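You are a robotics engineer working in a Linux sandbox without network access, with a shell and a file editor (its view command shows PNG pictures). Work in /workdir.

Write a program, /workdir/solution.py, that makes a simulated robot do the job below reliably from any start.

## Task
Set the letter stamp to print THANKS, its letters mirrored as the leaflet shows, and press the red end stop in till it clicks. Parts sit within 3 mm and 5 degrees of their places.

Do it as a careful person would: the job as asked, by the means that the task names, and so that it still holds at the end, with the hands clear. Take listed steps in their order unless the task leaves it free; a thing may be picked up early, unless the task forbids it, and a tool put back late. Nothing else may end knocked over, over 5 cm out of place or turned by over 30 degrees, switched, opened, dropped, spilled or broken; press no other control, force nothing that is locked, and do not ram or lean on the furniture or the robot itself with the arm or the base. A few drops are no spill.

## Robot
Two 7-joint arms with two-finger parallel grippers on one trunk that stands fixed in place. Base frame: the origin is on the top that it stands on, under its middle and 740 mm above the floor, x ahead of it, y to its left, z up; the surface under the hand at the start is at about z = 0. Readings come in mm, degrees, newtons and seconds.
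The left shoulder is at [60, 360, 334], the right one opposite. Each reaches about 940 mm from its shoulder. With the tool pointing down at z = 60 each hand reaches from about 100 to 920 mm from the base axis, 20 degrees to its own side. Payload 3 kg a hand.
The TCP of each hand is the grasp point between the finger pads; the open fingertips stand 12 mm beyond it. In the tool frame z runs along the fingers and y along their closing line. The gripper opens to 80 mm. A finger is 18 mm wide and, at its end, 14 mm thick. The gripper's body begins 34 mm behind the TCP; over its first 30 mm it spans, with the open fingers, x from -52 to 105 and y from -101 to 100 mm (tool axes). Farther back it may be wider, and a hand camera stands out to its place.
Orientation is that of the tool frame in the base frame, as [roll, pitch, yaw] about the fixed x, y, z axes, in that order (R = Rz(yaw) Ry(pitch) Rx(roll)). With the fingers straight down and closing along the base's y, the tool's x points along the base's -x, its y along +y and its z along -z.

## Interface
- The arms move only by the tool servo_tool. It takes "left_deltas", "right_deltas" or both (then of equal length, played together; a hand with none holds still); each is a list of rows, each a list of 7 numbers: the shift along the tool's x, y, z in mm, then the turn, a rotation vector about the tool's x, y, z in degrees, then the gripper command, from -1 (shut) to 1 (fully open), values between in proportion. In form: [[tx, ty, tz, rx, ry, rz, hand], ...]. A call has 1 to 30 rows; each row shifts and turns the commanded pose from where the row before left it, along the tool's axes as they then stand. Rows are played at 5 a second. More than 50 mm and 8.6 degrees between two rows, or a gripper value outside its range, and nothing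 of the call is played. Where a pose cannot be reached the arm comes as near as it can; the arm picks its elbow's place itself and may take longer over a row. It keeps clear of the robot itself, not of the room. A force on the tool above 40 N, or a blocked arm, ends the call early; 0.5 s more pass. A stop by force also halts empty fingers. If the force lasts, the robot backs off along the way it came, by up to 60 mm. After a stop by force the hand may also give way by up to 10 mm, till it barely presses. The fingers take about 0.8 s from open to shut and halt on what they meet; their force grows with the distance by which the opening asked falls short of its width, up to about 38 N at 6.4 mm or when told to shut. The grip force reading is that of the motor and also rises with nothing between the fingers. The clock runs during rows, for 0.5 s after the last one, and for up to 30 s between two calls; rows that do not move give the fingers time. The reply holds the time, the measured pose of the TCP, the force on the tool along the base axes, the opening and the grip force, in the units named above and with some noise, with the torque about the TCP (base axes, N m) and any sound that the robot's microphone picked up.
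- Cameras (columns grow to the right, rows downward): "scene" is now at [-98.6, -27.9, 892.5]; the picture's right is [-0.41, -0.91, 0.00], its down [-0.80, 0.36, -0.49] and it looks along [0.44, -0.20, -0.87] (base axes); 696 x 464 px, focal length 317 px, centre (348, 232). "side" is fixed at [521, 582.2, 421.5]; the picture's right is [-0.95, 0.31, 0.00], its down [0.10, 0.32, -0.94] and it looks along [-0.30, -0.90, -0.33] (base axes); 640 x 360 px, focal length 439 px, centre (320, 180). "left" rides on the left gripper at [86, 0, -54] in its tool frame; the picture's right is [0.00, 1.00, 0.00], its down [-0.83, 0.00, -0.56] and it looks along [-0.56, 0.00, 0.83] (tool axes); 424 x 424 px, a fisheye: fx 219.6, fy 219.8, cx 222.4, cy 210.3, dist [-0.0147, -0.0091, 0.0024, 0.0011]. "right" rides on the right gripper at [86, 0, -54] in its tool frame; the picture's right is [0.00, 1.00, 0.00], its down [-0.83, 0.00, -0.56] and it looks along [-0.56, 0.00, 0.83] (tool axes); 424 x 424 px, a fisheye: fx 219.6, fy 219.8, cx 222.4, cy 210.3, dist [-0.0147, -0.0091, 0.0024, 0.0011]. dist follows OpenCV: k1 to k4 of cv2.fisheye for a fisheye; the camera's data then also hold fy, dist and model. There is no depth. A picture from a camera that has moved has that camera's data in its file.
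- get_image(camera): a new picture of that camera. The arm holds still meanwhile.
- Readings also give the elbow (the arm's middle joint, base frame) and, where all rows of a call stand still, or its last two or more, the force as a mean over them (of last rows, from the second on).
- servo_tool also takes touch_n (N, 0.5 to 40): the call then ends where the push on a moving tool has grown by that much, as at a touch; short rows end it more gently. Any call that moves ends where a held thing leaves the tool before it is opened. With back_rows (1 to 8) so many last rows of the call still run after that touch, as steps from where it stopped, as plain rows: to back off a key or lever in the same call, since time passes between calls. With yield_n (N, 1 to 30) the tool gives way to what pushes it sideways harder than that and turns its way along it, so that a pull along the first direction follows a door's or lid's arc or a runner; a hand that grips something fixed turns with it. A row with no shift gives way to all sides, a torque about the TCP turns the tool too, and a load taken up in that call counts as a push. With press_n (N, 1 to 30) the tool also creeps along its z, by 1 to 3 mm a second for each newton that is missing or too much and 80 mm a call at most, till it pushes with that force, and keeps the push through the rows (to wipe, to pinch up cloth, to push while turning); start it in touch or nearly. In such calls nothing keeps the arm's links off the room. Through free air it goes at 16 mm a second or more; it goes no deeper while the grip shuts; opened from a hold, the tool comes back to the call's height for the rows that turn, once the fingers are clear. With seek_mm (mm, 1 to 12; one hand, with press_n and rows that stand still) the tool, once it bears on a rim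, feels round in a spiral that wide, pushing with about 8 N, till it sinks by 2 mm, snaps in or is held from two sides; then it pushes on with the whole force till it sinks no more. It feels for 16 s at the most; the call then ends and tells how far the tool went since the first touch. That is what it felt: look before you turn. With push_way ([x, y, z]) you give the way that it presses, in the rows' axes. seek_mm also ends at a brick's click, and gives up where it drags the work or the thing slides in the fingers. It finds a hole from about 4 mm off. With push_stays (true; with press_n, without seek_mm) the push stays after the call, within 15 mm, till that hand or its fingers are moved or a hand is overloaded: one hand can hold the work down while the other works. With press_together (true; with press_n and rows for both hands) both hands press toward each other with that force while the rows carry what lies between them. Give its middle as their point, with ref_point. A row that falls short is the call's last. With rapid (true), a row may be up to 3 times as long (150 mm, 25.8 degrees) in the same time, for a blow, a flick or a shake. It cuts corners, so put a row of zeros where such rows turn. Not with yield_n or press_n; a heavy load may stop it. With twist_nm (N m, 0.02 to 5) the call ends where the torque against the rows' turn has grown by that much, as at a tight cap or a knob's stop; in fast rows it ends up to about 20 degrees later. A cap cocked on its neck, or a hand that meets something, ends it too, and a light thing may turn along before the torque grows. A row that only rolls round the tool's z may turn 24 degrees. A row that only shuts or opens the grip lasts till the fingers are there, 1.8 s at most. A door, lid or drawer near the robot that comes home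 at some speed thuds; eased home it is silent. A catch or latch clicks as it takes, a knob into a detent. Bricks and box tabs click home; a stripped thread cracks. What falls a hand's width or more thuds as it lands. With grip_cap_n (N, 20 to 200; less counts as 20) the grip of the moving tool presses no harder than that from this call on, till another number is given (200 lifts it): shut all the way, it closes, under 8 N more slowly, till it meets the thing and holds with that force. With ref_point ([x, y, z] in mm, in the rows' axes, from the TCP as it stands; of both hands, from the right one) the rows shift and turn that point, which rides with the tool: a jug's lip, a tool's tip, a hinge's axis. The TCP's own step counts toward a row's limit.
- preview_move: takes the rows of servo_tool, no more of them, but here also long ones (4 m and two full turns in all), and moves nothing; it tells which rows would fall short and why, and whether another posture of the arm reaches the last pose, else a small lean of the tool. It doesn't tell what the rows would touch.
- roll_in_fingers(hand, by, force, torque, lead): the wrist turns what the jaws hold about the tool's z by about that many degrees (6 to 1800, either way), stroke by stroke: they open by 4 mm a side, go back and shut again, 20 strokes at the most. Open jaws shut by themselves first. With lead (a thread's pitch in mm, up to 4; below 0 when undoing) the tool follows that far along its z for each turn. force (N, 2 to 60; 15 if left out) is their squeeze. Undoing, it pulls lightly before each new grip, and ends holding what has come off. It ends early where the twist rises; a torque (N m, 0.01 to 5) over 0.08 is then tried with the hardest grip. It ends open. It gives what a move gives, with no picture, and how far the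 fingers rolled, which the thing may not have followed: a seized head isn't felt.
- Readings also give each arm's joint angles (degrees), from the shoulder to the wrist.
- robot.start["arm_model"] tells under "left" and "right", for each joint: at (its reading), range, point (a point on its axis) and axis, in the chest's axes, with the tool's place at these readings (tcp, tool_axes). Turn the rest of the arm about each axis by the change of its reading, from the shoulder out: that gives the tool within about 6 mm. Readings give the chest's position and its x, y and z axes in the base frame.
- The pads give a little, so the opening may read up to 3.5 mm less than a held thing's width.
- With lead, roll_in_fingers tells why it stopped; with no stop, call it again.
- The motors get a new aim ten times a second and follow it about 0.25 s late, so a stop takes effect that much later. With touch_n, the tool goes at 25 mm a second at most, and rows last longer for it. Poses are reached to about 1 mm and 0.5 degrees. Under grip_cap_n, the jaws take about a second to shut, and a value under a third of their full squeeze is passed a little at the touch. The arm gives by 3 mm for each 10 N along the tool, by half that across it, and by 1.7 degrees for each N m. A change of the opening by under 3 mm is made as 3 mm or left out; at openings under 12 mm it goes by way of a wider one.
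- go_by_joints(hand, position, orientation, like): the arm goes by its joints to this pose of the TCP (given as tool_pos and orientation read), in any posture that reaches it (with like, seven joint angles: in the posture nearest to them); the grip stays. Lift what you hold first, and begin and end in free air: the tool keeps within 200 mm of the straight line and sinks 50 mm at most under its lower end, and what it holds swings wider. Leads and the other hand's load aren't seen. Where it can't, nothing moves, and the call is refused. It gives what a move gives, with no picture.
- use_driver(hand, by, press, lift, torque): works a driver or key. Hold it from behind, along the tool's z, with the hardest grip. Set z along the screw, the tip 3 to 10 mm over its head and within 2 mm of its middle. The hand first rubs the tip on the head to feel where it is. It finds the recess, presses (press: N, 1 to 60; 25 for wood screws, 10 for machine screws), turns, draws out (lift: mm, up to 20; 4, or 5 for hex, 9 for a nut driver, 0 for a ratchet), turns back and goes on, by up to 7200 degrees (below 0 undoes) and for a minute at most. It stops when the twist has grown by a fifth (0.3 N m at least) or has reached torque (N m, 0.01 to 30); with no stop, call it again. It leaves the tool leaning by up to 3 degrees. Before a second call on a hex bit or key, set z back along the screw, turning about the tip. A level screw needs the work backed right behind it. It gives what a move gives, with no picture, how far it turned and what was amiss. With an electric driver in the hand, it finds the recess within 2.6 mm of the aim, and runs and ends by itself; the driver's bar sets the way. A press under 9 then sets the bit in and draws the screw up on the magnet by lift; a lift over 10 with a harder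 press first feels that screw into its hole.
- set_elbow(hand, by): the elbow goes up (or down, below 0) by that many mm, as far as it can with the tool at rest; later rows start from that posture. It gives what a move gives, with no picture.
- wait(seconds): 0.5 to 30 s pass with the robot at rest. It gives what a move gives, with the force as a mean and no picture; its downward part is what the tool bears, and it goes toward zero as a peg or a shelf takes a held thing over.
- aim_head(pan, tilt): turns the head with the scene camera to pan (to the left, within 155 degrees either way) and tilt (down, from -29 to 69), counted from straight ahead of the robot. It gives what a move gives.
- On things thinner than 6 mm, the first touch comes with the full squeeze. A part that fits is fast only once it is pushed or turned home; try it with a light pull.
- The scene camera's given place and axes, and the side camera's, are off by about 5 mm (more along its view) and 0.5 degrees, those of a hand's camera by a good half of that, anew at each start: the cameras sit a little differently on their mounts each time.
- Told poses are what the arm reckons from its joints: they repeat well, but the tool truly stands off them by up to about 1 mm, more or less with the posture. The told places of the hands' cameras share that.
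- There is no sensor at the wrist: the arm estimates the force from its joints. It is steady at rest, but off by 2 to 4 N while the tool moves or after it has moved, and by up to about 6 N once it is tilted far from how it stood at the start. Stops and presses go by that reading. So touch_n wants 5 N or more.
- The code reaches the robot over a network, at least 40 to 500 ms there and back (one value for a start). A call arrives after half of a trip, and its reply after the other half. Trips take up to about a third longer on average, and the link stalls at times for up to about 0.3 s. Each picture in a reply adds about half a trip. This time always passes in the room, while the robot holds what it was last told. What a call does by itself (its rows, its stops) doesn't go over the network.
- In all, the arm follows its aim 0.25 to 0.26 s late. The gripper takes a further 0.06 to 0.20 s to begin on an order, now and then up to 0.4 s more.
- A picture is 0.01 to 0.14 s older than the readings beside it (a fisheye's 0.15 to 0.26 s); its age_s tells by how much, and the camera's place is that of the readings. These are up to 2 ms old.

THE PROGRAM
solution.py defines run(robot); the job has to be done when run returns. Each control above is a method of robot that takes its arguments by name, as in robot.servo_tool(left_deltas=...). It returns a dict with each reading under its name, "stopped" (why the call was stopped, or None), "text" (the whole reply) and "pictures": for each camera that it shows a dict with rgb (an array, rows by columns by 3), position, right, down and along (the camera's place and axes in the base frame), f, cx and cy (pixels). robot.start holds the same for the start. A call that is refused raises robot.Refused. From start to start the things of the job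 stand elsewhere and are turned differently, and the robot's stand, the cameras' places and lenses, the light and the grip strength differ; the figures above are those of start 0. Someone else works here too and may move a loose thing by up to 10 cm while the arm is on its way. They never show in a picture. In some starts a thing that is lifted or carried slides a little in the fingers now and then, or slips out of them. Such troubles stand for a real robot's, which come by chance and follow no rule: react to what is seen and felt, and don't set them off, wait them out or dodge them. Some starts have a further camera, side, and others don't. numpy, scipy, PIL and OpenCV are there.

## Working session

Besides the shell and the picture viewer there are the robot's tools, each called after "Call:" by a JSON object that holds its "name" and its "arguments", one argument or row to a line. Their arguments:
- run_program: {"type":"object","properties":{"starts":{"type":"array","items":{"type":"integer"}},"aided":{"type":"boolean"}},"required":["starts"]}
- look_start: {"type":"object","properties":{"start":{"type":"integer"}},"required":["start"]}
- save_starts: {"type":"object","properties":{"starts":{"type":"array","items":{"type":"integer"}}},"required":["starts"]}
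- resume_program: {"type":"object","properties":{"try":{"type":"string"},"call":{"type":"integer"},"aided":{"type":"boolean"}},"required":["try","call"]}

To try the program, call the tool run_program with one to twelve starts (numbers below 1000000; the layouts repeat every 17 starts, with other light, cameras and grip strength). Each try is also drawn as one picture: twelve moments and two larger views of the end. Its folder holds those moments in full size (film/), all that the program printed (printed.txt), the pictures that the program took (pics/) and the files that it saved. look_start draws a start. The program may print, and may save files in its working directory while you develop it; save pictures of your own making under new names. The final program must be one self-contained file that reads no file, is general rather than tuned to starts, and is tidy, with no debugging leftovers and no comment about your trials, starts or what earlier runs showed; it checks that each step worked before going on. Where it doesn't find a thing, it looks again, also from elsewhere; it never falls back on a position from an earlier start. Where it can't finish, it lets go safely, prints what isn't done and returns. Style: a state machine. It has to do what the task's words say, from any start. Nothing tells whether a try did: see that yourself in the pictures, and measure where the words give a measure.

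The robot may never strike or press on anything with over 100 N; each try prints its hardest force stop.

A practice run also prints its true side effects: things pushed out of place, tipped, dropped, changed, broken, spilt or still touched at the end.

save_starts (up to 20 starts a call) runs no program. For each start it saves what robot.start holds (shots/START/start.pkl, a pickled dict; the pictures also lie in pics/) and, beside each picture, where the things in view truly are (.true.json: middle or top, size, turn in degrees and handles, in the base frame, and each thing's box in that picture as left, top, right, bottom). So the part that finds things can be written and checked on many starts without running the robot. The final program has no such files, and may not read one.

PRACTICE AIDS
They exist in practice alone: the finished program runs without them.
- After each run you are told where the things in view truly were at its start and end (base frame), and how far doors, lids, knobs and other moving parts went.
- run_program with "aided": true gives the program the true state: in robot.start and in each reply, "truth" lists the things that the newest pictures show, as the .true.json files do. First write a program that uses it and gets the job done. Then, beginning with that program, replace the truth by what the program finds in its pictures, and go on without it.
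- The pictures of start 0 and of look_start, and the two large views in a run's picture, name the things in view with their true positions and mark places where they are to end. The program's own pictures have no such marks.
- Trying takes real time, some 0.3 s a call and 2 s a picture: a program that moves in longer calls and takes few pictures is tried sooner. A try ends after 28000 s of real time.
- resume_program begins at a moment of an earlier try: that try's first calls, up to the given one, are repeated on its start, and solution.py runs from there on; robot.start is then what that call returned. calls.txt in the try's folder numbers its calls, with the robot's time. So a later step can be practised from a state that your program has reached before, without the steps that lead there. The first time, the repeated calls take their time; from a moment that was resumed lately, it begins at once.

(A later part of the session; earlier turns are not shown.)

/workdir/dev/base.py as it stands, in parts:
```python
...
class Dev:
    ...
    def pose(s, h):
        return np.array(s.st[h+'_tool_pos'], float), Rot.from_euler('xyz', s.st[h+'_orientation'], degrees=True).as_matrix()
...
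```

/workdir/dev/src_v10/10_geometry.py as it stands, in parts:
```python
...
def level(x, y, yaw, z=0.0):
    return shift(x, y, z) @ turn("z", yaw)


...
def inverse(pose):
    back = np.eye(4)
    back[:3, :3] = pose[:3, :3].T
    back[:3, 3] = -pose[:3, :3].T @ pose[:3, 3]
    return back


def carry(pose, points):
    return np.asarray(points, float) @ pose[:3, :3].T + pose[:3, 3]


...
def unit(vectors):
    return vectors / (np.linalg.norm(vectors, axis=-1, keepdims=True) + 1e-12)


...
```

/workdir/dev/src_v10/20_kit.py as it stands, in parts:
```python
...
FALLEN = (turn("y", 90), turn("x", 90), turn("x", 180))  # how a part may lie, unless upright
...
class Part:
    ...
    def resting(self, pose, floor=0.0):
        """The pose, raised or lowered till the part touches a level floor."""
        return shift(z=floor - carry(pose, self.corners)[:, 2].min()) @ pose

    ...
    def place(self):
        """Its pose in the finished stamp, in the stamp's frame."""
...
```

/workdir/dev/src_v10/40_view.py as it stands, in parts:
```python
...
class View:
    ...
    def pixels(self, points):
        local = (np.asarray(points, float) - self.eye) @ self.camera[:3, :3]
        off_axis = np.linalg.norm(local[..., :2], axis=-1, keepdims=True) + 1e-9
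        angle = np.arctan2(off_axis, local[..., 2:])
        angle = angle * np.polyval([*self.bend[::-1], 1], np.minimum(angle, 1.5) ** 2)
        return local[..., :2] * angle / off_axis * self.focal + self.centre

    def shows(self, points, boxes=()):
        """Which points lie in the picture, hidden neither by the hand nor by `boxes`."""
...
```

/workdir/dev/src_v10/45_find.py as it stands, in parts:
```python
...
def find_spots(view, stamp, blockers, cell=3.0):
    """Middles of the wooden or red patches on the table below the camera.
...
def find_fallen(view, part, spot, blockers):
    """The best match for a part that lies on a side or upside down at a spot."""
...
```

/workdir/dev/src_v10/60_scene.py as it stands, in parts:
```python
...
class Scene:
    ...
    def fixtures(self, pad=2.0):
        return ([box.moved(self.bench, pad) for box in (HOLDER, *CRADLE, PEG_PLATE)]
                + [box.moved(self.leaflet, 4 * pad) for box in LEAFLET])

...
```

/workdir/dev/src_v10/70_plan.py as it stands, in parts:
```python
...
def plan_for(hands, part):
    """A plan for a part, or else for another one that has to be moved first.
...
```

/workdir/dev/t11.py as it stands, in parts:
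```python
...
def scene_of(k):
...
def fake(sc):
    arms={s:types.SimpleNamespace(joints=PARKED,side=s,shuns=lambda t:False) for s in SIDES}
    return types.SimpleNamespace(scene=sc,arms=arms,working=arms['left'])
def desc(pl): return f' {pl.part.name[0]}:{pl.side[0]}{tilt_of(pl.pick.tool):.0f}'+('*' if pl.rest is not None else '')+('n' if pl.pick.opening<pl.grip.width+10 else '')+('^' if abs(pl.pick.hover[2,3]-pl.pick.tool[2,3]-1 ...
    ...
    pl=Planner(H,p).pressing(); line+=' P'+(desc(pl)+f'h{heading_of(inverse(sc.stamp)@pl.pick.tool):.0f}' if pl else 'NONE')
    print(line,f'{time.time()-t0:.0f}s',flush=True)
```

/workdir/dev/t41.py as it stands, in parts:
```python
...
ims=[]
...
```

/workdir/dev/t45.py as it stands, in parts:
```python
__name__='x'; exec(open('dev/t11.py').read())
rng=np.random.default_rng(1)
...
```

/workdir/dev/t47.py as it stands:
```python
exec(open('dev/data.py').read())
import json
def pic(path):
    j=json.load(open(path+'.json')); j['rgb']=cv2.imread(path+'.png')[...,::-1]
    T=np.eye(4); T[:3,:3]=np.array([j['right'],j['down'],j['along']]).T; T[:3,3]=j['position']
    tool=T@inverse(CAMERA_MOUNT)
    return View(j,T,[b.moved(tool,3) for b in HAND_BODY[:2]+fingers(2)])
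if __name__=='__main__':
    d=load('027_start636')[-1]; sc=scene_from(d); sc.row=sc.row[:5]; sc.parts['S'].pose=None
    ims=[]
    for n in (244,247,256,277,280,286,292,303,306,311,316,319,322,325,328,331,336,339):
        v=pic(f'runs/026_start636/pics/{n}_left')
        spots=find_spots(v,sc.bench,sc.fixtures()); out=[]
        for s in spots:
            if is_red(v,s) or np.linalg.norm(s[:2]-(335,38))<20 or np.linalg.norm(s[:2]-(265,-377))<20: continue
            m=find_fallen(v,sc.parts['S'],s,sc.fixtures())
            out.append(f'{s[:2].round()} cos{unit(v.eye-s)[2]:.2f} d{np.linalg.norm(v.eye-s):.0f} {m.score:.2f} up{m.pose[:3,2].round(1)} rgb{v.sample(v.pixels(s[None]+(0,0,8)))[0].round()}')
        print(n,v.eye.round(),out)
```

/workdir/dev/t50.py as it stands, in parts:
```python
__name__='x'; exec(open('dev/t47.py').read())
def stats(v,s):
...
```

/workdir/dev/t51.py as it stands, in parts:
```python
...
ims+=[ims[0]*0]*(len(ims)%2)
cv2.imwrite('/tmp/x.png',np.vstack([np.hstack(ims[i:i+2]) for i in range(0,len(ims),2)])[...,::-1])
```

View /workdir/runs/028_start644/film.png

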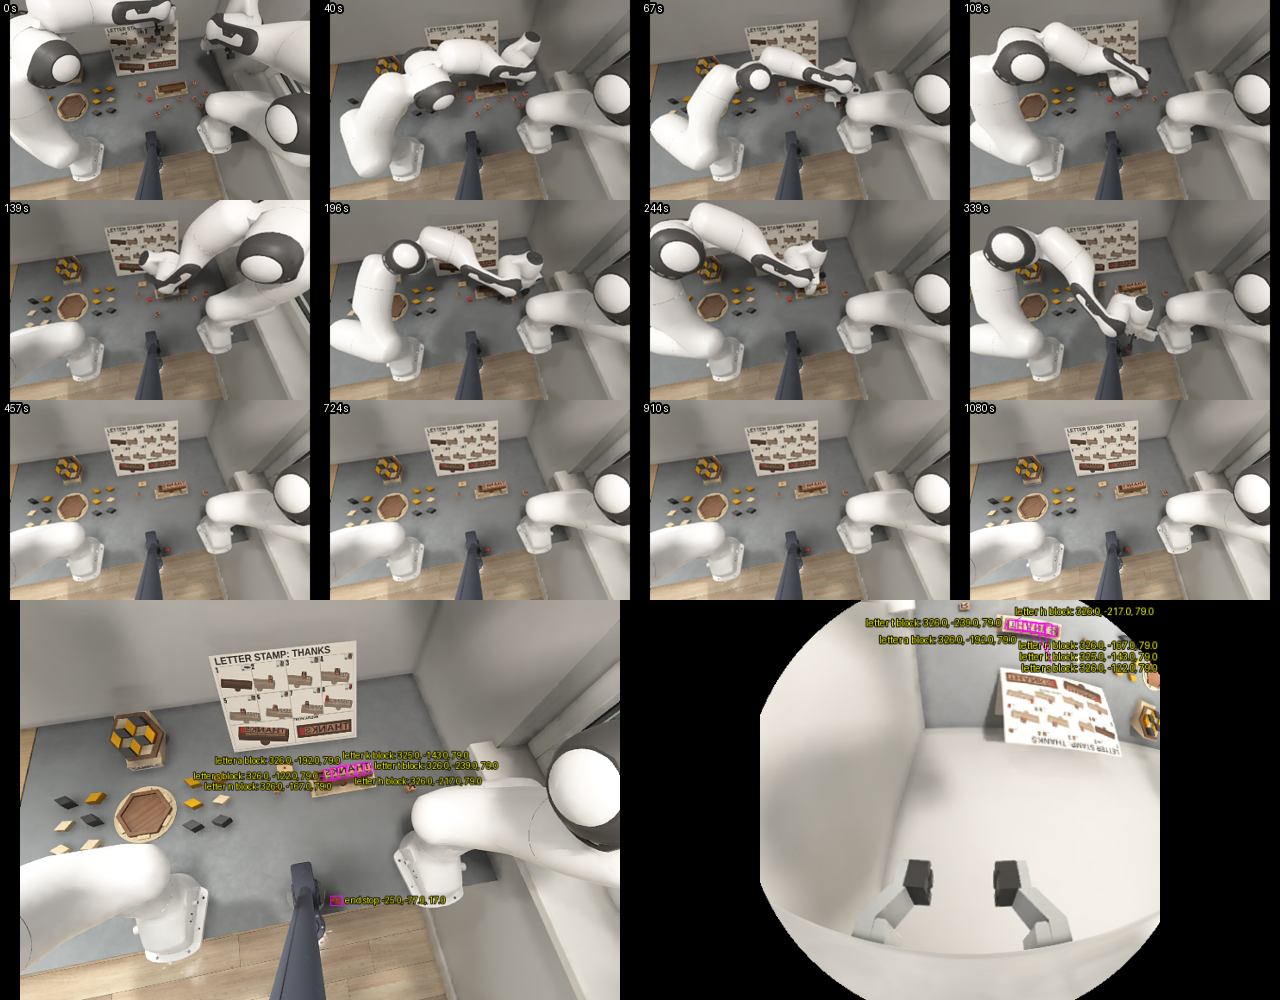

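View /workdir/runs/028_start649/film.png

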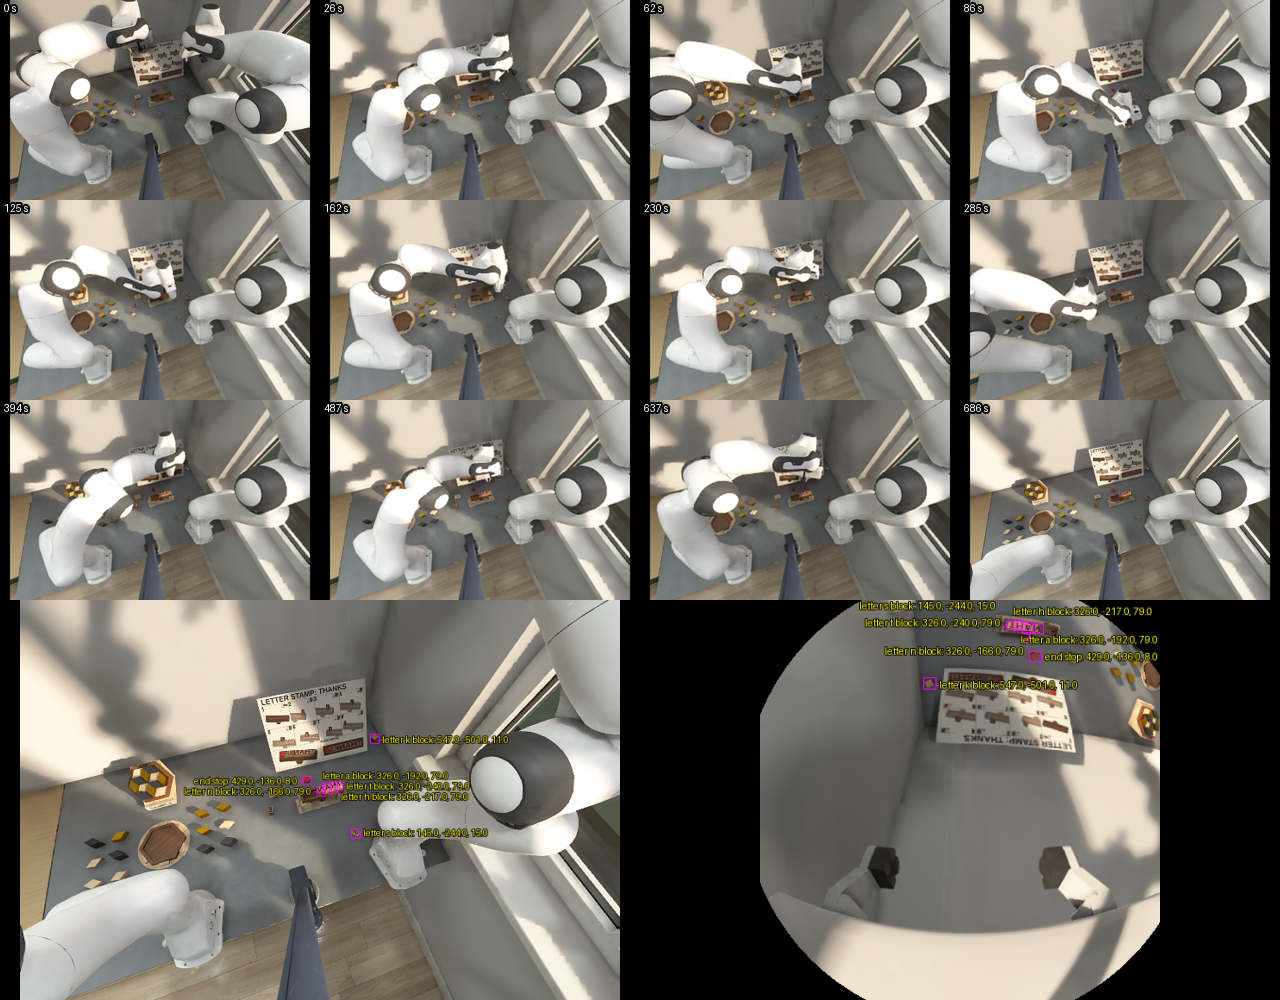

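```bash
cd /workdir; cat > dev/t55.py <<'E'
import glob,re,numpy as np
rows=[]
for f in sorted(glob.glob('runs/*/trace.txt')):
    L=open(f).read().split('\n'); name=None; state=None; prev=None
    for i,l in enumerate(L):
        m=re.match(r'  plan (.+?) (left|right) (stage|slot) tilt (-?\d+) \[(.*?)\]',l)
        if m: name=m[1]; tilt=int(m[4])
        if re.match(r'[A-Z_]+ cpu',l): state=l.split()[0]
        p=re.match(r'   #\d+ t(\d+) [lr] \[(.*?)\]',l)
        if p and 'left the tool' in l:
            pos=np.array(p[2].split(),float); end=None
            for k in L[i:]:
                m=re.match(r'  plan (.+?) (left|right) (stage|slot) tilt (-?\d+) \[(.*?)\] (\S+) up \[(.*?)\]',k)
                if m and m[1]==name and float(m[5].split()[2])<30: end=np.array(m[5].split(),float); up=float(m[7].split()[2]); break
            if end is not None: rows.append((state+('/servo' if 'in row' in l else '/joint'),name[0],tilt,pos[2],np.linalg.norm((pos-prev)[:2]),np.linalg.norm((end-pos)[:2]),up,f[5:-10]))
        if p: prev=np.array(p[2].split(),float)
for r in sorted(rows,key=lambda r:(r[0],r[3])): print('%-15s %s t%4d z%4.0f moved%4.0f scatter%4.0f up%2.0f %s'%r)
E
python3 dev/t55.py
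```

```text
CARRY/joint     S t   0 z  73 moved  25 scatter  26 up 1 022_start537
CARRY/joint     T t   0 z  81 moved  20 scatter  36 up 0 011_start316
CARRY/joint     A t   0 z  92 moved  49 scatter  91 up-1 019_start503
CARRY/joint     T t   0 z  95 moved  85 scatter  51 up 0 011_start316
CARRY/joint     H t  12 z  97 moved  54 scatter  48 up 0 023_start571
CARRY/joint     S t  10 z  99 moved  49 scatter 111 up 0 024_start588
CARRY/joint     e t -10 z 112 moved  11 scatter 106 up 0 027_start630
CARRY/joint     T t   0 z 116 moved  19 scatter  64 up 0 011_start316
CARRY/joint     S t  36 z 117 moved  40 scatter 153 up 0 018_start409
CARRY/joint     K t -32 z 117 moved   1 scatter 201 up 0 027_start630
CARRY/joint     T t  10 z 120 moved  53 scatter  22 up 0 011_start316
CARRY/joint     K t -18 z 120 moved  37 scatter 122 up 0 022_start520
CARRY/joint     A t  48 z 120 moved  69 scatter  19 up 0 011_start316
CARRY/joint     A t  48 z 122 moved  19 scatter 155 up 0 011_start316
CARRY/joint     A t   0 z 123 moved   1 scatter  24 up 0 011_start316
CARRY/joint     A t -18 z 124 moved  16 scatter   7 up 1 011_start314
CARRY/joint     T t   0 z 126 moved  37 scatter  16 up 1 019_start500
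CARRY/joint     S t   0 z 128 moved  16 scatter  84 up 0 018_start409
CARRY/joint     K t  36 z 130 moved  78 scatter  58 up 0 023_start503
CARRY/joint     N t  24 z 130 moved  97 scatter  82 up 0 011_start315
CARRY/joint     K t  36 z 134 moved  64 scatter 165 up 0 011_start316
CARRY/joint     H t  12 z 138 moved   0 scatter  57 up 0 019_start503
CARRY/joint     K t  12 z 152 moved  49 scatter 117 up 1 019_start500
CARRY/joint     H t   0 z 162 moved  86 scatter 159 up 1 011_start314
CARRY/joint     S t  36 z 170 moved  25 scatter 187 up 0 017_start409
CARRY/joint     A t   0 z 251 moved  23 scatter  46 up 0 011_start316
CARRY/servo     H t  20 z 174 moved   4 scatter 168 up 0 023_start571
GRIP/servo      e t -18 z  56 moved   0 scatter   8 up 0 023_start537
GRIP/servo      H t  40 z  63 moved  26 scatter  17 up 1 011_start200
GRIP/servo      H t  36 z  72 moved   1 scatter   5 up 1 022_start540
GRIP/servo      A t  48 z  77 moved   1 scatter  26 up 0 019_start510
GRIP/servo      H t  30 z  80 moved   0 scatter   9 up 0 017_start409
GRIP/servo      H t -32 z  86 moved   0 scatter  29 up-1 017_start409
GRIP/servo      N t  24 z  90 moved   1 scatter   8 up 1 023_start571
GRIP/servo      H t  10 z  99 moved   1 scatter  66 up-1 017_start409
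GRIP/servo      H t -12 z 111 moved   1 scatter  23 up 0 017_start408
GRIP/servo      H t  36 z 116 moved   1 scatter  29 up 0 019_start503
GRIP/servo      A t -32 z 117 moved   1 scatter  56 up 0 022_start554
GRIP/servo      A t  12 z 118 moved   1 scatter   2 up 1 018_start409
GRIP/servo      K t  10 z 125 moved   1 scatter  20 up 1 017_start409
GRIP/servo      S t -12 z 126 moved   0 scatter   5 up 1 019_start510
GRIP/servo      A t  24 z 127 moved   1 scatter  15 up 1 022_start554
GRIP/servo      A t  24 z 128 moved   1 scatter 145 up 0 022_start554
SET_DOWN/servo  N t   0 z  44 moved   0 scatter  11 up 1 019_start510
SET_DOWN/servo  H t   0 z  54 moved   0 scatter   2 up 1 027_start630
SET_DOWN/servo  N t  20 z  55 moved   1 scatter  41 up 0 017_start408
SET_DOWN/servo  K t  10 z  56 moved   1 scatter 106 up 0 027_start630
SET_DOWN/servo  N t   0 z  57 moved   1 scatter  15 up-1 017_start408
SET_DOWN/servo  A t  10 z  74 moved   1 scatter  67 up-1 019_start510
SET_DOWN/servo  A t  30 z  78 moved   1 scatter   1 up 0 022_start554
```

```bash
cd /workdir; cat > dev/t56.py <<'E'
__name__='x'; exec(open('dev/t47.py').read()); exec(open('dev/t11.py').read().split("if __name__")[0].split('\n',1)[1])
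sc=scene_of(3); P=np.array([547,-501,12.]); print('bench',carry(inverse(sc.bench),P))
for n in 'THAN': p=sc.parts[n]; p.pose=sc.stamp@p.place(); sc.row.append(p)
sc.parts['K'].pose=None; ims=[]
for f in sorted(glob.glob('runs/028_start649/pics/*_left.png')+glob.glob('runs/028_start649/pics/*_right.png')):
    n=int(f.split('/')[-1][:3])
    if n<170: continue
    v=pic(f[:-4])
    if np.linalg.norm((v.eye-P)[:2])<1.25*v.eye[2]:
        spots=[s for s in find_spots(v,sc.bench,sc.fixtures()) if np.linalg.norm(s-P)<40]
        out=''
        for s in spots: m=find_fallen(v,sc.parts['K'],s,sc.fixtures()); out=f'cos{unit(v.eye-s)[2]:.2f} d{np.linalg.norm(v.eye-s):.0f} {m.score:.2f} up{m.pose[:3,2].round(1)}'
        print(n,v.eye.round(),v.shows(P[None],sc.fixtures()),out)
        c,r=v.pixels(P[None])[0].round().astype(int); im=cv2.copyMakeBorder(cv2.imread(f),60,60,60,60,0)
        if v.shows(P[None])[0]: ims.append(cv2.putText(cv2.resize(im[r:r+120,c:c+120],(180,180)),str(n),(4,14),0,.5,(0,255,255),1))
ims+=[ims[0]*0]*(-len(ims)%6); cv2.imwrite('/tmp/x.png',np.vstack([np.hstack(ims[i:i+6]) for i in range(0,len(ims),6)]))
H=fake(sc); K=sc.parts['K']
for rest in FALLEN[:2]:
  for yaw in (113,23,-67,-157):
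    K.pose=K.resting(level(547,-501,yaw)@rest); t0=time.time(); pl=plan_for(H,K); print(yaw,pl and desc(pl),f'{time.time()-t0:.0f}s')
E
python3 dev/t56.py
```

```text
bench [329. 222.  12.]
234 [ 346. -403.  260.] [ True] cos0.73 d337 0.90 up[-0.4  0.9  0. ]
244 [ 328. -453.  260.] [ True] cos0.73 d338 0.85 up[-0.5  0.9  0. ]
250 [ 298. -373.  260.] [ True] cos0.66 d378 0.84 up[-0.2  1.   0. ]
257 [ 418. -373.  260.] [ True] cos0.80 d310 0.87 up[-0.5  0.9  0. ]
316 [ 345. -404.  220.] [ True] cos0.67 d311 0.88 up[-0.4  0.9  0. ]
319 [ 327. -454.  220.] [ True] cos0.67 d311 0.81 up[-0.4  0.9  0. ]
332 [ 418. -373.  220.] [ True] cos0.74 d281 0.87 up[-0.5  0.9  0. ]
402 [ 346. -403.  300.] [ True] cos0.78 d369 0.89 up[-0.4  0.9  0. ]
406 [ 328. -453.  300.] [ True] cos0.78 d369 0.82 up[-0.4  0.9  0. ]
416 [ 297. -373.  300.] [ True] cos0.71 d406 0.82 up[-0.4  0.9  0. ]
424 [ 418. -373.  300.] [ True] cos0.84 d342 0.89 up[-0.5  0.9  0. ]
431 [ 417. -173.  300.] [False] 
113 None 29s
23 None 29s
-67 None 29s
-157 None 29s
113 None 29s
23 None 29s
-67 None 29s
-157 None 29s
```

```bash
cd /workdir && md5sum solution.py && wc -l src/*.py && cat src/10_geometry.py src/20_kit.py src/30_robot.py
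```

```text
1a28b4744ce14243d4ef970221c9cca9  solution.py
  144 src/10_geometry.py
  105 src/20_kit.py
  252 src/30_robot.py
  151 src/40_view.py
  282 src/45_find.py
  200 src/50_arm.py
  204 src/60_scene.py
  261 src/70_plan.py
  481 src/80_job.py
 2080 total
"""Set the letter stamp to THANKS and press its end stop home.

Lengths are in mm, angles in degrees, and a pose is a 4 x 4 matrix in the base frame.
"""
import functools
import itertools
from collections import namedtuple
from enum import Enum, auto

import cv2
import numpy as np
from scipy.spatial.transform import Rotation


class Setback(Exception):
    """A step did not work out; the job may go on by looking and trying again."""


# ---------------------------------------------------------------- geometry

def shift(x=0.0, y=0.0, z=0.0):
    pose = np.eye(4)
    pose[:3, 3] = x, y, z
    return pose


def spin(vector):
    """The turn by a rotation vector."""
    pose = np.eye(4)
    pose[:3, :3] = cv2.Rodrigues(np.radians(np.asarray(vector, float)))[0]
    return pose


def turn(axis, angle):
    return spin(np.eye(3)["xyz".index(axis)] * angle)


def level(x, y, yaw, z=0.0):
    return shift(x, y, z) @ turn("z", yaw)


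def downward(heading, tilt):
    """Fingers down, the camera's side toward `heading` and raised by `tilt`."""
    return turn("z", heading) @ turn("x", 180) @ turn("y", tilt)


def inverse(pose):
    back = np.eye(4)
    back[:3, :3] = pose[:3, :3].T
    back[:3, 3] = -pose[:3, :3].T @ pose[:3, 3]
    return back


def carry(pose, points):
    return np.asarray(points, float) @ pose[:3, :3].T + pose[:3, 3]


def rotation_vector(pose):
    return Rotation.from_matrix(pose[:3, :3]).as_rotvec(degrees=True)


def heading_of(pose):
    return np.degrees(np.arctan2(pose[1, 0], pose[0, 0]))


def level_axis(pose):
    """The heading of that axis of a pose which lies most nearly level."""
    x, y = pose[:2, np.abs(pose[2, :3]).argmin()]
    return np.degrees(np.arctan2(y, x))


def tilt_of(tool):
    return np.degrees(np.arctan2(tool[2, 0], -tool[2, 2]))


def apart(a, b):
    """The distance and the angle between two poses."""
    step = inverse(a) @ b
    return np.linalg.norm(step[:3, 3]), np.linalg.norm(rotation_vector(step))


def between(a, b, share):
    turned = a @ spin(share * rotation_vector(inverse(a) @ b))
    turned[:3, 3] = a[:3, 3] + share * (b[:3, 3] - a[:3, 3])
    return turned


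def unit(vectors):
    return vectors / (np.linalg.norm(vectors, axis=-1, keepdims=True) + 1e-12)


def lattice(*axes):
    return np.stack(np.meshgrid(*axes, indexing="ij"), -1).reshape(-1, len(axes)).astype(float)


def span(low, high, step):
    return np.linspace(low, high, int(np.ceil(abs(high - low) / step)) + 1)


class Box:
    """A box given by its extents in `frame`, swollen by `pad` all round."""

    def __init__(self, x, y, z, frame=np.eye(4), pad=0.0):
        low, high = np.array([x, y, z], float).T
        self.pose = frame @ shift(*(low + high) / 2)
        self.back = inverse(self.pose)
        self.half = (high - low) / 2
        self.pad = pad

    def moved(self, pose, pad=None):
        extents = np.outer(self.half, [-1, 1])
        return Box(*extents, pose @ self.pose, self.pad if pad is None else pad)

    def corners(self):
        return carry(self.pose, lattice(*np.outer(self.half, [-1, 1])))

    def skin(self, step):
        points = lattice(*(span(-h, h, step) for h in self.half))
        return carry(self.pose, points[np.isclose(np.abs(points), self.half).any(1)])

    def distance(self, points):
        beyond = np.abs(carry(self.back, points)) - self.half
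        outside = np.linalg.norm(np.maximum(beyond, 0), axis=-1)
        return outside + np.minimum(beyond.max(-1), 0) - self.pad

    def hides(self, eye, points):
        """Which points the box hides from `eye`."""
        start = carry(self.back, eye)
        way = carry(self.back, points) - start + 1e-9
        reach = (self.half + self.pad) * np.sign(way)
        enter, leave = ((-reach - start) / way).max(-1), ((reach - start) / way).min(-1)
        return (enter < leave) & (enter < 1) & (leave > 0)


class Drum(namedtuple("Drum", "x y radius top")):
    """An upright cylinder that stands on the table."""

    def distance(self, points):
        aside = np.hypot(points[..., 0] - self.x, points[..., 1] - self.y) - self.radius
        above = points[..., 2] - self.top
        outside = np.hypot(np.maximum(aside, 0), np.maximum(above, 0))
        return outside + np.minimum(np.maximum(aside, above), 0)


# ---------------------------------------------------------------- the kit

# The stamp's frame lies on the table under the holder's middle, x toward the end where the word
# begins and y toward the leaflet. A part's frame lies in the middle of its body, with the axes
# that the stamp's frame has once the part is set.
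WORD = "THANKS"
STOP = "end stop"
WIDTHS = {"T": 20, "H": 24, "A": 26, "N": 25, "K": 22, "S": 19, "E": 18, "R": 28, STOP: 16}
HALF_DEPTH, HALF_HEIGHT = 13.0, 12.0
WOOD_TOP, TYPE_FOOT, TYPE_FACE = 13.0, 15.0, 17.0
RIM, SLOT_FLOOR, ROW_END, PEG_HOLE = 75.0, 64.0, 77.0, -69.0
FALLEN = (turn("y", 90), turn("x", 90), turn("x", 180))  # how a part may lie, unless upright
HOLDER = Box((-84.3, 84.3), (-20.3, 20.3), (10, RIM))
CRADLE = [Box((-93, 93), (-29, 29), (0, 58)), Box((-107, 107), (-29, 29), (0, 4))]
PEG_PLATE = Box((-201, -149), (68, 102), (0, 14))
WORK_AREA = Box((-350, 370), (-370, 400), (-10, 200))
ROOM = [Box((378, 900), (-3000, 3000), (-500, 3000), pad=8),  # side wall
        Box((-3000, 3000), (412, 900), (-500, 3000), pad=8),  # front wall
        Box((318, 400), (-3000, -45), (175, 208), pad=10),  # window sill
        Box((-1200, -365), (-300, 412), (0, 40), pad=5),  # the neighbouring kit
        Box((-720, -520), (140, 350), (0, 140), pad=10)]
SHEET = turn("x", 60)  # in the leaflet's frame, which lies in the middle of its lower edge
LEAFLET = [Box((-210, 210), (0, 305), (-40, 0), SHEET), Box((-210, 210), (60, 195), (0, 100))]

# The raised letters as they look from above: outlines anticlockwise, counters clockwise.
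GLYPHS = {letter: [np.array(ring.split(), float).reshape(-1, 2) for ring in rings.split("/")]
          for letter, rings in {
    "T": "-7.6 10 -7.6 6.7 -1.8 6.7 -1.8 -10 1.8 -10 1.8 6.7 7.6 6.7 7.6 10",
    "H": """-9.3 10 -9.3 -10 -4.9 -10 -4.9 -1.5 4.9 -1.5 4.9 -10 9.3 -10 9.3 10 4.9 10 4.9 2
            -4.9 2 -4.9 10""",
    "A": """-2.5 10 -10.6 -10 -6 -10 -4.1 -4.9 4.1 -4.9 6 -10 10.6 -10 2.5 10 /
            0 6 2.8 -1.6 -2.8 -1.6""",
    "N": "-10 10 -10 -10 -4.6 -10 5.8 5.2 5.8 -10 10 -10 10 10 4.6 10 -5.8 -5.2 -5.8 10",
    "K": """-7.8 10 -0.9 1.6 -8.4 -10 -4.2 -10 1.9 -0.9 4.5 -2.6 4.5 -10 8.2 -10 8.2 10 4.5 10
            4.5 1.2 -3.6 10""",
    "S": """-2.5 9.7 -5.2 8.1 -6.3 5.2 -3.4 4.6 -2.4 6.3 0 7 2.2 6.5 3.1 4.7 1.8 2.7 -3.6 1
            -5.8 -0.8 -6.8 -3.4 -6.6 -5.9 -5.2 -8.2 -3.1 -9.5 0 -10 3.1 -9.5 5.8 -7.7 6.9 -4.7
            3.8 -4.1 2.5 -6.3 0 -7 -2.6 -6.3 -3.5 -4.4 -1.9 -2.1 3.5 -0.4 5.2 1 6.2 3.4 6.1 6.2
            5.2 7.9 3.2 9.3 0.4 10""",
    "E": """-5.8 10 -5.8 6.8 3 6.8 3 1.8 -5.2 1.8 -5.2 -1.4 3 -1.4 3 -6.8 -6.2 -6.8 -6.2 -10
            6.2 -10 6.2 10""",
    "R": """-3.8 10 -7 9.2 -9.4 7.6 -10.6 5 -10.2 2.2 -8.6 0.1 -5.2 -1.6 -11.4 -10 -6 -10 -0.4 -2.4
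            6.1 -2.4 6.1 -10 11 -10 11 10 / -5.2 4.5 -3.9 6.2 -1.8 6.8 6.1 6.8 6.1 0.8 -2.6 0.8
            -4.8 2.1""",
}.items()}


class Part:
    """A letter block or the end stop, and where it was last seen (None while unknown)."""

    def __init__(self, name):
        self.name, self.width = name, WIDTHS[name]
        self.title = name if name == STOP else f"letter {name}"
        self.pose = None
        self.seen_from = np.inf  # how far off the camera was
        self.home = None  # of a spare letter: where it stood before anything fell
        half = self.width / 2
        top = HALF_HEIGHT if name == STOP else WOOD_TOP
        self.body = Box((-half, half), (-HALF_DEPTH, HALF_DEPTH), (-HALF_HEIGHT, top))
        if name == STOP:
            self.extra = Box((-3.7, 3.7), (-3.7, 3.7), (-22, -HALF_HEIGHT))  # the peg
            ends = self.extra.corners()
        else:
            self.extra = Box((0.5 - half, half - 0.5), (-12.5, 12.5), (top, TYPE_FOOT))  # rubber
            ends = lattice((2 - half, half - 2), (-10, 10), [TYPE_FACE])
        self.corners = np.concatenate([self.body.corners(), ends])
        self.bounds = Box(*zip(self.corners.min(0), self.corners.max(0)))
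        self.twins = [np.eye(4)] + [turn("z", 180)] * (name in ("H", "N", STOP))

    def seen(self, pose, eye):
        self.pose, self.seen_from = pose, np.linalg.norm(pose[:3, 3] - eye)

    def resting(self, pose, floor=0.0):
        """The pose, raised or lowered till the part touches a level floor."""
        return shift(z=floor - carry(pose, self.corners)[:, 2].min()) @ pose

    def turns_needed(self, pose):
        """How many quarter turns part a resting pose from one that the part can be set from."""
        if self.name == STOP and pose[2, 2] < 0.7:
            return (0, 2, 1)[np.abs(pose[2, :3]).argmax()]
        return 1 - int(np.round(pose[2, 2]))

    def has_fallen(self, pose):
        return self.name != STOP and pose[2, 2] < 0.7

    def likenesses(self, pose):
        """The poses that the part may be gripped by as well as by this one."""
        if not self.has_fallen(pose):
            return [pose @ twin for twin in self.twins]
        step = 90 if abs(self.width - 2 * HALF_DEPTH) <= 4 else 180
        return [self.resting(pose @ turn("z", roll)) for roll in range(0, 360, step)]

    def upset(self):
        """Whether it is a spare letter that no longer stands as it did."""
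        return self.home is not None and (
            self.pose is None or np.greater(apart(self.pose, self.home), (35, 20)).any())

    def place(self):
        """Its pose in the finished stamp, in the stamp's frame."""
        x = PEG_HOLE
        if self.name != STOP:
            x = ROW_END - sum(map(WIDTHS.get, WORD[:WORD.index(self.name)])) - self.width / 2
        return shift(x, 0, SLOT_FLOOR + HALF_HEIGHT)


# ---------------------------------------------------------------- the robot's shape

SIDES = ("left", "right")
SHOULDER = {"left": np.array([60.0, 360, 334]), "right": np.array([60.0, -360, 334])}
LINKS = ((0, 0, 0), (0, -90, 0), (0, 90, 316), (82.5, 90, 0), (-82.5, -90, 384), (0, 90, 0),
         (88, 90, 207))  # offset, twist and length of each link
JOINT_SIGN = {"left": np.array([-1, 1, -1, -1, -1, -1, -1]),
              "right": np.array([1, 1, 1, -1, 1, -1, 1])}
JOINT_ZERO = np.array([0, 0, 0, 0, 0, 180, 180])
JOINT_LOW = np.array([-164, -99, -164, 36, -164, -33, -209])  # the elbow is kept bent
JOINT_HIGH = np.array([164, 99, 164, 174, 164, 179, 119])
PARKED = np.array([0.0, -30, 0, 95, 0, 100, 0])

# Balls that enclose the arm: link, centre in the link's frame, radius.
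BALLS = np.array([
    (0, 0, -30, -50, 60), (0, 0, -72, 0, 62),
    (1, 0, 0, 72, 62), (1, 0, -50, 32, 62), (1, 0, -105, 0, 62), (1, 0, -160, 0, 60),
    (2, 0, 0, -100, 60), (2, 25, 18, -58, 60), (2, 55, 35, -25, 60), (2, 82, 55, 0, 60),
    (3, 0, 0, 55, 60), (3, -30, 30, 35, 60), (3, -65, 60, 15, 60), (3, -82, 100, 0, 60),
    (4, 0, 0, -235, 60), (4, 0, 18, -190, 58), (4, 0, 55, -145, 45), (4, 0, 80, -105, 38),
    (4, 0, 88, -60, 42), (4, 0, 82, 0, 54), (4, 0, 42, 0, 54),
    (5, 0, 0, 8, 54), (5, 45, 8, 0, 52), (5, 88, 0, 0, 48), (5, 88, 55, 0, 48),
    (6, 0, 0, -172, 47), (6, 0, 0, -142, 47), (6, 0, 68, -138, 30), (6, 0, -68, -138, 30),
    (6, 0, 70, -72, 38), (6, 0, -70, -72, 38), (6, 0, 0, -72, 45), (6, 91, 0, -63, 20),
    (6, 0, 0, -10, 25)], float)
LINKS_ONLY, FOREARM, HAND = slice(0, 29), slice(10, 29), slice(29, None)

HAND_BODY = [Box((-22, 22), (-101, 101), (-55, -34)), Box((-31, 31), (-101, 101), (-117, -55)),
             Box((-52, -31), (-18, 18), (-83, -43)),
             Box((-13, 13), (-13, 13), (-13, 13), shift(91, 0, -64) @ turn("y", -34))]
HAND_SKIN = np.concatenate([box.skin(12) for box in HAND_BODY])
CAMERA_MOUNT = shift(86, 0, -54) @ turn("y", -34.3) @ turn("z", 90)
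PAD_CORNERS = lattice((-9, 9), [0], (-4, 12))
PAD_MIDDLE = PAD_CORNERS.mean(0)


def fingers(gap):
    pieces = ((9, (0, 14), (-4, 12)), (10, (8, 20), (-14, -4)), (11, (14, 27), (-34, -14)))
    return [Box((-wide, wide), sorted(way * (gap / 2 + np.array(thick))), long)
            for way in (-1, 1) for wide, thick, long in pieces]


FINGER_SKIN = np.concatenate([box.skin(7) for box in fingers(2)])


def hand_points(gap, load=()):
    """Points all over the hand, and over the boxes that it holds, in the tool frame."""
    opened = FINGER_SKIN + np.sign(FINGER_SKIN) * (0, gap / 2 - 1, 0)
    return np.concatenate([HAND_SKIN, opened] + [box.skin(7) for box in load])


def link_pose(index, angle):
    offset, twist, length = LINKS[index]
    pose = np.tile(np.eye(4), np.shape(angle) + (1, 1))
    pose[..., 0, 0] = pose[..., 1, 1] = np.cos(angle)
    pose[..., 1, 0] = np.sin(angle)
    pose[..., 0, 1] = -np.sin(angle)
    pose[..., 2, 3] = length
    return shift(offset) @ turn("x", twist) @ pose


def link_frames(side, joints):
    """The poses of the seven links; the last is that of the tool."""
    angles = np.radians(np.asarray(joints) * JOINT_SIGN[side] + JOINT_ZERO)
    frames = [shift(*SHOULDER[side])]
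    for index in range(7):
        frames.append(frames[-1] @ link_pose(index, angles[..., index]))
    return np.stack(frames[1:], -3)


def arm_balls(side, joints):
    """Centre and radius of each ball; the left arm is the mirror image of the right."""
    link = BALLS[:, 0].astype(int)
    centres = BALLS[:, 1:4].copy()
    if side == "left":
        centres[np.arange(len(link)), 1 + link % 2] *= -1
    frames = link_frames(side, joints)[..., link, :3, :]
    centres = np.einsum("...bij,bj->...bi", frames[..., :3], centres) + frames[..., 3]
    return np.insert(centres, 3, BALLS[:, 4], axis=-1)


def postures(side, tool, spare):
    """Joint angles that put the tool at a pose, `spare` degrees inside the joints' ranges."""
    roll = np.radians(np.arange(JOINT_LOW[6], JOINT_HIGH[6], 2.0) * JOINT_SIGN[side][6] + 180)
    wrist = shift(*-SHOULDER[side]) @ tool @ np.linalg.inv(link_pose(6, roll))
    axes, reach = wrist[:, :3, :3], wrist[:, :3, 3]
    upper, lower = np.hypot(316, 82.5), np.hypot(384, 82.5)
    zero, found = np.zeros_like(roll), []

    def seen_from(frame, vector):
        return np.einsum("nji,nj->ni", frame[:, :3, :3], vector)

    with np.errstate(invalid="ignore"):
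        elbow = (np.arccos((upper ** 2 + lower ** 2 - (reach ** 2).sum(1)) / (2 * upper * lower))
                 - np.pi - np.arctan2(82.5, 316) - np.arctan2(82.5, 384))
        straight = link_pose(2, zero) @ link_pose(3, elbow) @ link_pose(4, zero)
        wanted, given = seen_from(straight, straight[:, :3, 3]), seen_from(axes, reach)
        opening = np.arccos(wanted[:, 2] / np.hypot(given[:, 0], given[:, 1]))
        for way, flip in itertools.product((1, -1), repeat=2):
            bend = np.arctan2(given[:, 0], given[:, 1]) + way * opening
            forearm = axes @ link_pose(5, bend)[:, :3, :3].transpose(0, 2, 1)
            got = seen_from(forearm, reach)
            twist = np.arctan2(wanted[:, 1], wanted[:, 0]) - np.arctan2(got[:, 1], got[:, 0])
            below = (link_pose(3, elbow) @ link_pose(4, twist))[:, :3, :3]
            top = forearm @ below.transpose(0, 2, 1)
            found.append(np.stack([np.arctan2(flip * top[:, 1, 2], flip * top[:, 0, 2]),
                                   flip * np.arccos(np.clip(top[:, 2, 2], -1, 1)),
                                   np.arctan2(flip * top[:, 2, 1], -flip * top[:, 2, 0]),
                                   elbow, twist, bend, roll], 1))
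        middle = (JOINT_LOW + JOINT_HIGH) / 2
        joints = (np.degrees(np.concatenate(found)) - JOINT_ZERO) * JOINT_SIGN[side]
        joints = (joints - middle + 180) % 360 - 180 + middle
    return joints[((joints > JOINT_LOW + spare) & (joints < JOINT_HIGH - spare)).all(1)]


# The camera's mast and the arms' feet, with the berth that the robot insists on.
STAND = [Drum(0, 0, 59, 50), Drum(0, 0, 36, 100), Box((-115, 85), (-30, 30), (80, 108), pad=6),
         Box((-20, 20), (-20, 20), (0, 850), shift(z=100) @ turn("y", -11.5), pad=10),
         Box((-160, -60), (-70, 70), (840, 940), pad=20)]
STAND += [solid for x, y, z in SHOULDER.values()
          for solid in (Drum(x, y, 108, 154), Drum(x, y, 80, z),
                        Box((x - 155, x), (y - 95, y + 95), (0, 90), pad=8))]
# No hand goes round behind the mast, or far back or up, where no camera has looked.
STAND += [Box((-3000, -40), (-10, 10), (0, 3000)), Box((-3000, -400), (-3000, 3000), (0, 3000)),
          Box((-3000, 3000), (-3000, 3000), (1100, 3000))]


class Space:
    """Tells where one arm is free to be."""

    LINK_MARGIN = 8.0

    def __init__(self, side, boxes, other_joints):
        self.side = side
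        self.other_arm = arm_balls(SIDES[side == "left"], other_joints) + [0, 0, 0, 15]
        self.boxes = list(boxes)
        self.all_boxes = self.boxes + STAND

    def hand_room(self, tools, points):
        """How far points of the hand stay from all that stands on the table, for each pose."""
        tools = np.asarray(tools).reshape(-1, 4, 4)
        middle = (points.min(0) + points.max(0)) / 2
        radius = np.linalg.norm(points - middle, axis=1).max()
        centres = tools[:, :3, :3] @ middle + tools[:, :3, 3]
        placed = points @ tools[:, :3, :3].transpose(0, 2, 1) + tools[:, None, :3, 3]
        room = np.full(len(tools), 30.0)
        for box in self.all_boxes:
            near = box.distance(centres) - radius < room
            if near.any():
                room[near] = np.minimum(room[near], box.distance(placed[near]).min(1))
        return room

    def arm_room(self, joints):
        """How far the links stay from everything and from each other, for each posture."""
        balls = arm_balls(self.side, joints)

        def gaps(a, b):
            length = np.linalg.norm(a[..., :, None, :3] - b[..., None, :, :3], axis=-1)
            return (length - a[..., :, None, 3] - b[..., None, :, 3]).min((-1, -2))

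        room = [gaps(balls, self.other_arm), gaps(balls[:, 19:], balls[:, :6]),
                gaps(balls[:, HAND], balls[:, :17]),
                (balls[:, FOREARM, 2] - balls[:, FOREARM, 3]).min(1)]
        links, forearm = balls[:, LINKS_ONLY], balls[:, FOREARM]
        room += [(box.distance(links[..., :3]) - links[..., 3]).min(1) for box in self.boxes]
        from_stand = [(solid.distance(forearm[..., :3]) - forearm[..., 3]).min(1)
                      for solid in STAND]
        return np.minimum(np.min(room, 0) - self.LINK_MARGIN, np.min(from_stand, 0))

    def room(self, joints, points):
        tools = link_frames(self.side, joints)[:, 6]
        height = (tools[:, 2, :3] @ points.T).min(1) + tools[:, 2, 3]
        return np.min([self.arm_room(joints), self.hand_room(tools, points), height], 0)

    def posture(self, tools, near, lenient=False):
        """The best posture for the first tool pose from which the others can be reached too.

        Returns the posture and its cost, or None. Unless lenient, it keeps something in reserve.
        """
        options = cost = None
        for tool in tools:
            joints = postures(self.side, tool, 3 if lenient else 6)
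            if len(joints):
                room = self.arm_room(joints) + 3 * lenient
                spare = np.minimum(joints - JOINT_LOW, JOINT_HIGH - joints)
                strain = (np.maximum(25 - spare, 0) ** 2).sum(1) / 5 + 2 * np.maximum(25 - room, 0)
                joints, strain = joints[room > 0], strain[room > 0]
            if not len(joints):
                return None
            if options is None:
                options, last = joints, joints
                cost = strain + 0.5 * np.linalg.norm(joints - near, axis=1)
                cost += 0.4 * np.abs(joints[:, [0, 2, 4]]).sum(1)
            else:
                change = np.linalg.norm(last[:, None] - joints, axis=2)
                nearest = change.argmin(1)
                cost = cost + np.where(change.min(1) < 40, strain[nearest], np.inf)
                last = joints[nearest]
        best = cost.argmin()
        return (options[best], cost[best]) if np.isfinite(cost[best]) else None

    def route(self, start, goal, points, margin):
        """Postures from start to goal with free straight joint moves between them, or None."""
        ends = np.array([start, goal])
        at_ends = self.room(ends, points)

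        def free(a, b):
            steps = np.linspace(a, b, int(np.abs(b - a) @ [8, 8, 6, 6, 3, 3, 1.5] / 14) + 2)
            away = np.linalg.norm(steps[:, None] - ends, axis=2)
            needed = np.minimum(margin, (at_ends - 1.5 + 0.3 * away).min(1))
            return all((self.room(steps[k::4], points) >= needed[k::4]).all()
                       for k in range(min(4, len(steps))))

        if free(start, goal):
            return [goal]
        for lift in (2, 4, 7, 11, 16):
            middle = (start + goal) / 2 - [0, lift, 0, 0, 0, 0, 0]
            if free(start, middle) and free(middle, goal):
                return [middle, goal]
        path = self._search(start, goal, free)
        if path is None:
            return None
        short = [0]
        while short[-1] < len(path) - 1:
            here = short[-1]
            short.append(next(k for k in range(len(path) - 1, here, -1)
                              if k == here + 1 or free(path[here], path[k])))
        return [path[k] for k in short[1:]]

    @staticmethod
    def _search(start, goal, free):
        """Grow a tree of postures from each end, toward ever bolder detours, till they meet."""
        random = np.random.default_rng(0)
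        trees = [[[start]], [[goal]]]
        for attempt in range(600):
            grown, other = trees[attempt % 2], trees[1 - attempt % 2]
            aim = start + random.random() * (goal - start) + [0, -12, 0, 0, 0, 0, 0]
            aim = np.clip(aim + random.normal(0, attempt / 6, 7), JOINT_LOW + 6, JOINT_HIGH - 6)
            branch = min(grown, key=lambda chain: np.linalg.norm(chain[-1] - aim))
            if attempt % 4 > 1:
                aim = branch[-1] + unit(aim - branch[-1] + random.normal(0, 15, 7)) * 15
                aim = np.clip(aim, JOINT_LOW + 6, JOINT_HIGH - 6)
            if not free(branch[-1], aim):
                continue
            grown.append(branch + [aim])
            meeting = min(other, key=lambda chain: np.linalg.norm(chain[-1] - aim))
            if free(aim, meeting[-1]):
                path = grown[-1] + meeting[::-1]
                return path[::-1] if attempt % 2 else path
        return None
```

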